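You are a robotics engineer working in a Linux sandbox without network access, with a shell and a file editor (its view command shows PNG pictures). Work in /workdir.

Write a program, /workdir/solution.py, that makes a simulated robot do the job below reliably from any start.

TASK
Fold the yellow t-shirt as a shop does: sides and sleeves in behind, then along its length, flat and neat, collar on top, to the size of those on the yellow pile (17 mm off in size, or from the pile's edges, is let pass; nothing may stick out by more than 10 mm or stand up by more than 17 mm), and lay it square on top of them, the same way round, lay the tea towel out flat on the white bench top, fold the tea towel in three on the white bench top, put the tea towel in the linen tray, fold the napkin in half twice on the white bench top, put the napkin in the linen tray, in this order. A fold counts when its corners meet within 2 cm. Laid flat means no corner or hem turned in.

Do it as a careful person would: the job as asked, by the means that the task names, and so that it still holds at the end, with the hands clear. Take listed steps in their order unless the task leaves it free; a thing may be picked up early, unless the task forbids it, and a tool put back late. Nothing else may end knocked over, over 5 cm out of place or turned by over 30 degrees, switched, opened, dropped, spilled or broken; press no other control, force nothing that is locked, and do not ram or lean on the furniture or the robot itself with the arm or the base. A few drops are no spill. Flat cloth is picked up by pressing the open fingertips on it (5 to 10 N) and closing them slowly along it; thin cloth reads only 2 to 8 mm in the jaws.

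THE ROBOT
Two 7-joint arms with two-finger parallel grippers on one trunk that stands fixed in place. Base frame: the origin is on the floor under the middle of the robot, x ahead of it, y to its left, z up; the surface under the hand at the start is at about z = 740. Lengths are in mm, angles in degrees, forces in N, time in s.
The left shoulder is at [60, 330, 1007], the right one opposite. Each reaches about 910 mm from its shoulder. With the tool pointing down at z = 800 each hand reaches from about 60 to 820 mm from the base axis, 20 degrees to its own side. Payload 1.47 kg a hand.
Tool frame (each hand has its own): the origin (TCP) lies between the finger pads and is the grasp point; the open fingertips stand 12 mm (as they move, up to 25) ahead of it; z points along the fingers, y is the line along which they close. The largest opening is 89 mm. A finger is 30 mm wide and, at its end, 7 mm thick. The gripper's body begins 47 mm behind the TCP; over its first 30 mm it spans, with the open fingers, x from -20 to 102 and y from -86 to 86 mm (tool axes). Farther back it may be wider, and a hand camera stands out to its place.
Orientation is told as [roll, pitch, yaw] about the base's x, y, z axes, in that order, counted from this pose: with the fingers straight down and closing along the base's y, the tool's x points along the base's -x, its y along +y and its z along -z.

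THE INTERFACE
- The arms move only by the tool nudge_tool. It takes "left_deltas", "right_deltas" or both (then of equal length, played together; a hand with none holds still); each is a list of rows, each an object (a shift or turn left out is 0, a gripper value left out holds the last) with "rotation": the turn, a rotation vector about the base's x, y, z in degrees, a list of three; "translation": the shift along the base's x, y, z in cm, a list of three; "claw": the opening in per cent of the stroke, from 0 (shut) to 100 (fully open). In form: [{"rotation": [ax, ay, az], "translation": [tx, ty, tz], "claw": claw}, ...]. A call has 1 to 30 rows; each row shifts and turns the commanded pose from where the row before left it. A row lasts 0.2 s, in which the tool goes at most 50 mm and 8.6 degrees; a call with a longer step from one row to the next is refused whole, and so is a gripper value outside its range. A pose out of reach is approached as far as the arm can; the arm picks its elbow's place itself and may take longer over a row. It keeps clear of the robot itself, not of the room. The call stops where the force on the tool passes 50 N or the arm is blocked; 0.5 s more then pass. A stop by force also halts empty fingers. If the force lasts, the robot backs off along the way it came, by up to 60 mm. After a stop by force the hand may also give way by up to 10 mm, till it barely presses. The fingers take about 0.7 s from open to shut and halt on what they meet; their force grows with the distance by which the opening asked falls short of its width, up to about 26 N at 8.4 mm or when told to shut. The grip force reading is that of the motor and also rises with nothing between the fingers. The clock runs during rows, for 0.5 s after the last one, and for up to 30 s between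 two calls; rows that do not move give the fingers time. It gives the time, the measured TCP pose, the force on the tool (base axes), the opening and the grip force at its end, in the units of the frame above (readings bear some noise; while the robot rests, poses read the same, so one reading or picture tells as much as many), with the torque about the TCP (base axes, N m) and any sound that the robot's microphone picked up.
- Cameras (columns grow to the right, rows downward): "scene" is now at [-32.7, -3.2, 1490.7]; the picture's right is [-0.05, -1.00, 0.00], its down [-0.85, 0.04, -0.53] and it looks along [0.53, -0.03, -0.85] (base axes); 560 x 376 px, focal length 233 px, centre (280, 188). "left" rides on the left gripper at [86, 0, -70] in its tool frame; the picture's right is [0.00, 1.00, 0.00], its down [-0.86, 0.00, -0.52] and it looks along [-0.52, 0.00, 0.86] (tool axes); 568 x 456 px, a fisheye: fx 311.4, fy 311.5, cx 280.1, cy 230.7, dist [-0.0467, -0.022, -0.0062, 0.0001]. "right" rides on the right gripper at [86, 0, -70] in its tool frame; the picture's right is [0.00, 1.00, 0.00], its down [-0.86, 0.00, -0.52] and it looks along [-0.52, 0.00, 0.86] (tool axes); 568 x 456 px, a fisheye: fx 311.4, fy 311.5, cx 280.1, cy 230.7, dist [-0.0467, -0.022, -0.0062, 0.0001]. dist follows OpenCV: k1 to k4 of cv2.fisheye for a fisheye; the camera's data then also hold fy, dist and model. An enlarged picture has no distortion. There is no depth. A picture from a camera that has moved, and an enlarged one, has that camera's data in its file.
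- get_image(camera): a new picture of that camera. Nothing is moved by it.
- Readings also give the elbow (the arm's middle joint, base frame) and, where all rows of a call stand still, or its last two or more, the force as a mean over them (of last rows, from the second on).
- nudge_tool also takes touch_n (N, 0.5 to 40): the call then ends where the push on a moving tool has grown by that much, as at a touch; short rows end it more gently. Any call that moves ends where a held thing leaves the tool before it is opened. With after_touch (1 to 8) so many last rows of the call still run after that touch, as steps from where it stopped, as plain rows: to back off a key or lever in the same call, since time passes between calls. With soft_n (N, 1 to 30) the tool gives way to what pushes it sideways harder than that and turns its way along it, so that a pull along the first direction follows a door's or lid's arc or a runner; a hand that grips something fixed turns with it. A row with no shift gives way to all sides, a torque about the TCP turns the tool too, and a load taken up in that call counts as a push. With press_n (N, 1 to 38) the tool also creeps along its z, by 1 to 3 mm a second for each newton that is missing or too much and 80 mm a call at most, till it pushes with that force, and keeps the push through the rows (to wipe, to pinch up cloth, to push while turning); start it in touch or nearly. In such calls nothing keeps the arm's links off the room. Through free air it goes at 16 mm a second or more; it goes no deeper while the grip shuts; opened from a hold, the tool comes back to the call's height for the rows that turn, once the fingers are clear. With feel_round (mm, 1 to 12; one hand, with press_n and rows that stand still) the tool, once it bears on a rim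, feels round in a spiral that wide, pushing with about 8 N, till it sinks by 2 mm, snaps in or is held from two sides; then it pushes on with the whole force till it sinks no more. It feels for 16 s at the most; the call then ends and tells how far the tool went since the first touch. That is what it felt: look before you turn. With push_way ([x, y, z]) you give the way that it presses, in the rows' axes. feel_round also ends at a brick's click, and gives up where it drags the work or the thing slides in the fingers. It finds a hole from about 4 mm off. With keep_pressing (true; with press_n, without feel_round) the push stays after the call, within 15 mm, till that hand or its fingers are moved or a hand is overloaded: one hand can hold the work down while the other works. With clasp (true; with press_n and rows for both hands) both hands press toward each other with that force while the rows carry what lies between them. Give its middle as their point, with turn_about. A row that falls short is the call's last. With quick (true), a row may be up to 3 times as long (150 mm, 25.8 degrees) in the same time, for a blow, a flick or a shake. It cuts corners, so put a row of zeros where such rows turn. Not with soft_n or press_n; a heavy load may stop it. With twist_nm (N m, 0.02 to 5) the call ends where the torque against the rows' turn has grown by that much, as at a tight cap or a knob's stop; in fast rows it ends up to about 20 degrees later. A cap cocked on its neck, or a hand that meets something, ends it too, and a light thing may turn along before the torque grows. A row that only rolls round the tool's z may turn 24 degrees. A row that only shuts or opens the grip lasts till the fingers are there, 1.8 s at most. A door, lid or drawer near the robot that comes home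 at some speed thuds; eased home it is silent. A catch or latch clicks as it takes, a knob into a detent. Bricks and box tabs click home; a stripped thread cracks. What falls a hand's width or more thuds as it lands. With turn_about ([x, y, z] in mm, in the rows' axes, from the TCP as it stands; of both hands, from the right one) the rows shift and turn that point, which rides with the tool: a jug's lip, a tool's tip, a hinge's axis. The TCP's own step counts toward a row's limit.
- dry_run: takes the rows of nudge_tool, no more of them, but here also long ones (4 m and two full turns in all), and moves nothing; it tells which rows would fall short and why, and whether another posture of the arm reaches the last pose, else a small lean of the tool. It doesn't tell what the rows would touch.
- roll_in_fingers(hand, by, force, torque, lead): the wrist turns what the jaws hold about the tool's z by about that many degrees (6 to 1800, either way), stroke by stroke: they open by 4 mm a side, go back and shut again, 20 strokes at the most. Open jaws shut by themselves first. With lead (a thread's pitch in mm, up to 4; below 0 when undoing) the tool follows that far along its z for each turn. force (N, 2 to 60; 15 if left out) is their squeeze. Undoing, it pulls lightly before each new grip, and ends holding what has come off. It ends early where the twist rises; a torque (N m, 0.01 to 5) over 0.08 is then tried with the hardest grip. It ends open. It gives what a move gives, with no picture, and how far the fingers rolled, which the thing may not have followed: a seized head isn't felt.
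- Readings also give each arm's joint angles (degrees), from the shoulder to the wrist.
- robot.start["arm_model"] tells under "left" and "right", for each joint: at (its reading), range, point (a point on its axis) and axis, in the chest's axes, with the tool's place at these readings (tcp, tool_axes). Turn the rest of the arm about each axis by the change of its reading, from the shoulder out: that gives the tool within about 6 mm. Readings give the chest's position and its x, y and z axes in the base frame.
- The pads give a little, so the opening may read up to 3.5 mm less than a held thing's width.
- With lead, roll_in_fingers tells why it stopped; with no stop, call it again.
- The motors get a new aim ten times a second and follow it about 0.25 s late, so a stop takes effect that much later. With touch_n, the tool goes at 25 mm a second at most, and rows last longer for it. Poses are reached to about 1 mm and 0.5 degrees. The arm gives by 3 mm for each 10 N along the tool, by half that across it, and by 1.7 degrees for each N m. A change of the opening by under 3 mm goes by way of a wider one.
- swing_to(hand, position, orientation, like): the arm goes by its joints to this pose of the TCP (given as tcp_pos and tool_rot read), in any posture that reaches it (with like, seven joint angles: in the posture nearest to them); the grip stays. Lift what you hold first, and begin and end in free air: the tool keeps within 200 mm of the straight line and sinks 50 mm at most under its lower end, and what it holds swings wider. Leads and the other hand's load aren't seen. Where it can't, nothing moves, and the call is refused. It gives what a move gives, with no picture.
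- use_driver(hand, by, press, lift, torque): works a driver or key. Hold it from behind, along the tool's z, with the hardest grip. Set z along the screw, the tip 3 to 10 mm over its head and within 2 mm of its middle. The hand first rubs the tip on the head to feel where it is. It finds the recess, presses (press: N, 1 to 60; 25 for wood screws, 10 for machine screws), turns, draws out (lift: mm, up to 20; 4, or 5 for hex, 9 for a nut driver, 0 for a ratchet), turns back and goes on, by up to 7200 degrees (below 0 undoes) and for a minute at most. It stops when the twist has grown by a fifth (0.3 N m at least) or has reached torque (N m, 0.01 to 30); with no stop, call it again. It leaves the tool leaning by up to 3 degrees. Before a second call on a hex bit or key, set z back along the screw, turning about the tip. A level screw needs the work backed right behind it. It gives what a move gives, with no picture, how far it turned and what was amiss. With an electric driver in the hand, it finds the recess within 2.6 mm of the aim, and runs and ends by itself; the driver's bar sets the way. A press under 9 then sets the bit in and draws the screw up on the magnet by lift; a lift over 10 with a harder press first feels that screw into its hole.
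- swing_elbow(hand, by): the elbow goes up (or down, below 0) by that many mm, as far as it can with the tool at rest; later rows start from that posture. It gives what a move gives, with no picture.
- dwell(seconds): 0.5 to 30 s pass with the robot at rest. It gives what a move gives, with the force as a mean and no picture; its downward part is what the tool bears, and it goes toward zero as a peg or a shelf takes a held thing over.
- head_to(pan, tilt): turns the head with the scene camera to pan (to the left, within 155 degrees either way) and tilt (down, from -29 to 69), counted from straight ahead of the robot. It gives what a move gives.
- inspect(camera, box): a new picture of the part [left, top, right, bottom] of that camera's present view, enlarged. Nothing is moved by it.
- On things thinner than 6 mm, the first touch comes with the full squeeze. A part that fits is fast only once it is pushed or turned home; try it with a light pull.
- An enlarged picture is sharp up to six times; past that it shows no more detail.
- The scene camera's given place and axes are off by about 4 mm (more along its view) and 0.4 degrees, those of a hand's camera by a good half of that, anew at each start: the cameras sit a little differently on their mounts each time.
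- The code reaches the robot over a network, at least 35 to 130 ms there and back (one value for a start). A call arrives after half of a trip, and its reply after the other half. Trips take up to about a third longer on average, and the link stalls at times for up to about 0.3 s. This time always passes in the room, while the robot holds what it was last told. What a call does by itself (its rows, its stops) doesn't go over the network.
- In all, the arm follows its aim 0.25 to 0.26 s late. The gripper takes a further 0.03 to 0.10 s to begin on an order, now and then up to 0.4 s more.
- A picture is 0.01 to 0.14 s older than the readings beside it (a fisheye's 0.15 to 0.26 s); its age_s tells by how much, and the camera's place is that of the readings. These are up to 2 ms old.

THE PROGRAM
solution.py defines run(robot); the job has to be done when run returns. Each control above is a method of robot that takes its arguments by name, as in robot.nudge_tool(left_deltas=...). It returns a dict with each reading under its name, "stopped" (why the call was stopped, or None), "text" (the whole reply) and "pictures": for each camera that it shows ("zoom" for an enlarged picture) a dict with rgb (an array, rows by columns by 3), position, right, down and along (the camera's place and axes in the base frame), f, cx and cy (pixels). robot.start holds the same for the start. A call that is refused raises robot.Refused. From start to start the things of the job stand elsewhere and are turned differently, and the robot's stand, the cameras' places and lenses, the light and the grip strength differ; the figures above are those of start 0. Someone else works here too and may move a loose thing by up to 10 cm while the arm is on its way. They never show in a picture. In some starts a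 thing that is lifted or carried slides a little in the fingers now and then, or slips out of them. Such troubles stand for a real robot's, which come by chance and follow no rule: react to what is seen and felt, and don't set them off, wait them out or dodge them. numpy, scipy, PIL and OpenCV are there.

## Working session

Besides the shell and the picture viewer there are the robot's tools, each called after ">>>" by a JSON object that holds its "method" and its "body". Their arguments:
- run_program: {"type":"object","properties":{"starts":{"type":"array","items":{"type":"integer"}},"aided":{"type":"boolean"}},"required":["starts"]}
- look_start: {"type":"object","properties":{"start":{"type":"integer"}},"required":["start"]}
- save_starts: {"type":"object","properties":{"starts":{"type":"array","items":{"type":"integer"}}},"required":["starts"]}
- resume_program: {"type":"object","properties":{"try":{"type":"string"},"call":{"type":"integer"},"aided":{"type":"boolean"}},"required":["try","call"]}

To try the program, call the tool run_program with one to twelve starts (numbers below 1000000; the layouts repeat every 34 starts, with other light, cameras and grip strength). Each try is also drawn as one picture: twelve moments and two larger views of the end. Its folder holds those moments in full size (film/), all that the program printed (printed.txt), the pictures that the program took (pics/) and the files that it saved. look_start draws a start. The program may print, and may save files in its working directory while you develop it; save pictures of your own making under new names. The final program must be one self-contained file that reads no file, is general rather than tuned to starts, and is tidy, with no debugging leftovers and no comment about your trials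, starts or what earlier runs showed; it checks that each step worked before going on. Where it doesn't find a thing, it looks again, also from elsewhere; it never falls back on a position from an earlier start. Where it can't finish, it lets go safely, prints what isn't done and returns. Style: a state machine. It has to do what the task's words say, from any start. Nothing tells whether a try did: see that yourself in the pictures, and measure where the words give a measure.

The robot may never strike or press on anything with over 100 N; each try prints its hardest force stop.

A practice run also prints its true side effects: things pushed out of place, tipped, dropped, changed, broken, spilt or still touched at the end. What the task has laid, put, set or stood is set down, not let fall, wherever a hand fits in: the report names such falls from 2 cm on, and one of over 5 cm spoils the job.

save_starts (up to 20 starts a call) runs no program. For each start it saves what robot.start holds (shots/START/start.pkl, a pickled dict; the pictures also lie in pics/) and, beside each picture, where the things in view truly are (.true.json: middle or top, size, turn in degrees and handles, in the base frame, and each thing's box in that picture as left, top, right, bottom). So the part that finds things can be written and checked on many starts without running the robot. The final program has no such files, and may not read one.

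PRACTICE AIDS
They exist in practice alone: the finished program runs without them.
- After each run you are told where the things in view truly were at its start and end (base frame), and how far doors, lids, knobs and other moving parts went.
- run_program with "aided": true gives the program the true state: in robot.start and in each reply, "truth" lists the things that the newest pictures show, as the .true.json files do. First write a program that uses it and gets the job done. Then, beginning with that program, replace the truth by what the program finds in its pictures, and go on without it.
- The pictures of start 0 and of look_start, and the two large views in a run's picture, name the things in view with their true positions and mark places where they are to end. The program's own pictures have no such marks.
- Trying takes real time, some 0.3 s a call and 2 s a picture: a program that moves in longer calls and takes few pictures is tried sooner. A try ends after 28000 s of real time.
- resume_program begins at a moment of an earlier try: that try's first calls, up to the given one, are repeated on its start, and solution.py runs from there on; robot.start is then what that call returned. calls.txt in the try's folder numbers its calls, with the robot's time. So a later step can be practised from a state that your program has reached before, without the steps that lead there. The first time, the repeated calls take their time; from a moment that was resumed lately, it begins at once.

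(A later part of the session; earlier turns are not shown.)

View /workdir/view/a.png

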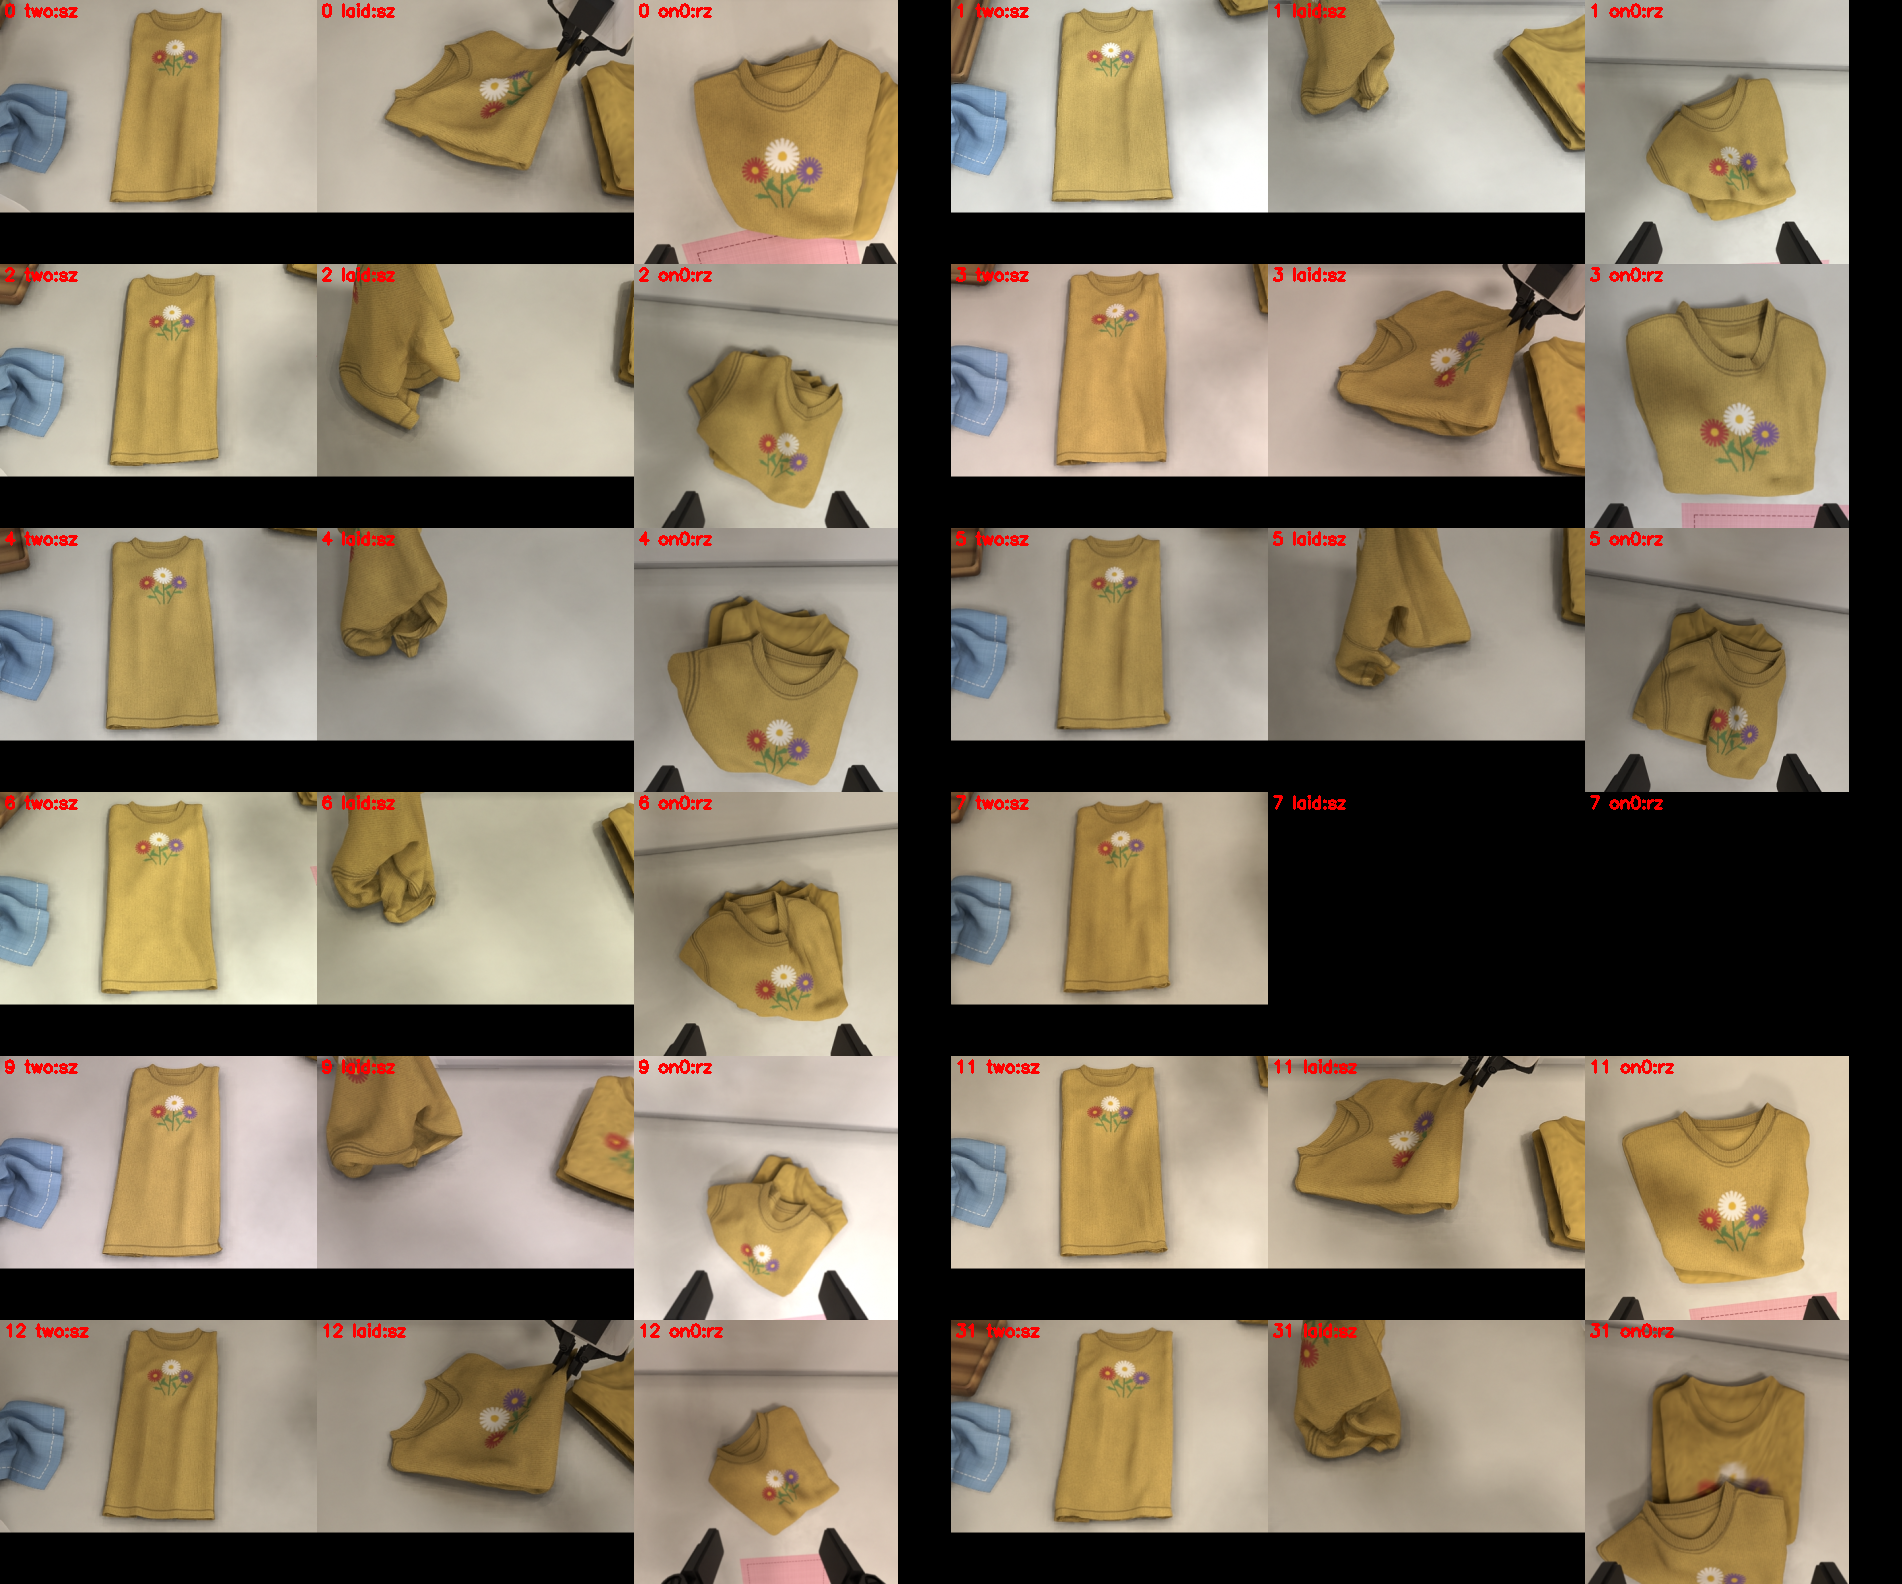

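```bash
cd /workdir; which gcc cc g++ clang tcc; python3 -c "import numba" 2>&1; python3 -m pip list 2>/dev/null | head -30; nproc; ls runs | cut -c1-3 | uniq -c
```

```text
Traceback (most recent call last):
  File "<string>", line 1, in <module>
    import numba
ModuleNotFoundError: No module named 'numba'
2
      1 003
      4 004
      8 005
     11 006
     10 007
      9 008
     12 009
      8 010
     12 011
     12 012
     12 013
     12 014
     12 015
     12 016
     12 017
     12 018
     12 019
     12 020
     12 021which: no gcc in (/usr/local/sbin:/usr/local/bin:/usr/sbin:/usr/bin:/sbin:/bin)
which: no cc in (/usr/local/sbin:/usr/local/bin:/usr/sbin:/usr/bin:/sbin:/bin)
which: no g++ in (/usr/local/sbin:/usr/local/bin:/usr/sbin:/usr/bin:/sbin:/bin)
which: no clang in (/usr/local/sbin:/usr/local/bin:/usr/sbin:/usr/bin:/sbin:/bin)
which: no tcc in (/usr/local/sbin:/usr/local/bin:/usr/sbin:/usr/bin:/sbin:/bin)
```

```bash
cd /workdir && cat runs/021_start3/calls.txt | cut -c1-170 | sed -n '45,92p'; ls runs/021_start3 runs/021_start3/film; ls runs/021_start3/pics | head -80
```

```text
45 85.1 s swing_to
46 87.2 s swing_to
47 87.4 s get_image
48 87.5 s inspect
49 87.7 s get_image
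50 89.2 s swing_to
51 90.6 s nudge_tool
52 90.7 s get_image
53 93.1 s swing_to
54 97.4 s swing_to
55 101.8 s swing_to
56 103.0 s nudge_tool
57 104.5 s nudge_tool
58 110.2 s nudge_tool
59 112.0 s nudge_tool
60 114.8 s nudge_tool
61 117.5 s nudge_tool
62 121.5 s nudge_tool
63 122.9 s nudge_tool
64 124.3 s nudge_tool
65 129.0 s swing_to
66 129.1 s get_image
67 129.3 s inspect
68 136.1 s nudge_tool
69 137.2 s nudge_tool
70 139.1 s nudge_tool
71 141.0 s nudge_tool
72 142.8 s swing_to
73 144.2 s nudge_tool
74 144.3 s get_image
75 144.4 s inspect
76 145.8 s nudge_tool
77 145.9 s get_image
78 146.0 s inspect
79 147.6 s swing_to
80 149.0 s nudge_tool
81 151.5 s nudge_tool
82 152.7 s nudge_tool
83 154.1 s nudge_tool
84 155.7 s swing_to
85 155.8 s get_image
86 155.9 s inspect
87 157.1 s nudge_tool
88 157.2 s get_image
89 157.3 s inspect
90 158.8 s swing_to
91 158.9 s get_image
92 159.0 s inspect
runs/021_start3:
calls.txt
film
film.png
keep.pkl
log.txt
pics
printed.txt
solution.py

runs/021_start3/film:
00_0s.png
01_16s.png
02_28s.png
03_37s.png
04_57s.png
05_66s.png
06_85s.png
07_88s.png
08_110s.png
09_129s.png
10_144s.png
11_159s.png
000_left.json
000_left.png
000_right.json
000_right.png
000_scene.json
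000_scene.png
005_scene.json
005_scene.png
006_zoom.json
006_zoom.png
008_left.json
008_left.png
011_left.json
011_left.png
013_scene.json
013_scene.png
014_zoom.json
014_zoom.png
016_right.json
016_right.png
019_right.json
019_right.png
021_scene.json
021_scene.png
022_scene.json
022_scene.png
023_zoom.json
023_zoom.png
040_scene.json
040_scene.png
041_zoom.json
041_zoom.png
058_scene.json
058_scene.png
059_zoom.json
059_zoom.png
060_scene.json
060_scene.png
063_right.json
063_right.png
082_scene.json
082_scene.png
083_zoom.json
083_zoom.png
092_right.json
092_right.png
093_zoom.json
093_zoom.png
095_right.json
095_right.png
096_zoom.json
096_zoom.png
104_right.json
104_right.png
105_zoom.json
105_zoom.png
107_right.json
107_right.png
108_zoom.json
108_zoom.png
110_scene.json
110_scene.png
111_zoom.json
111_zoom.png
```

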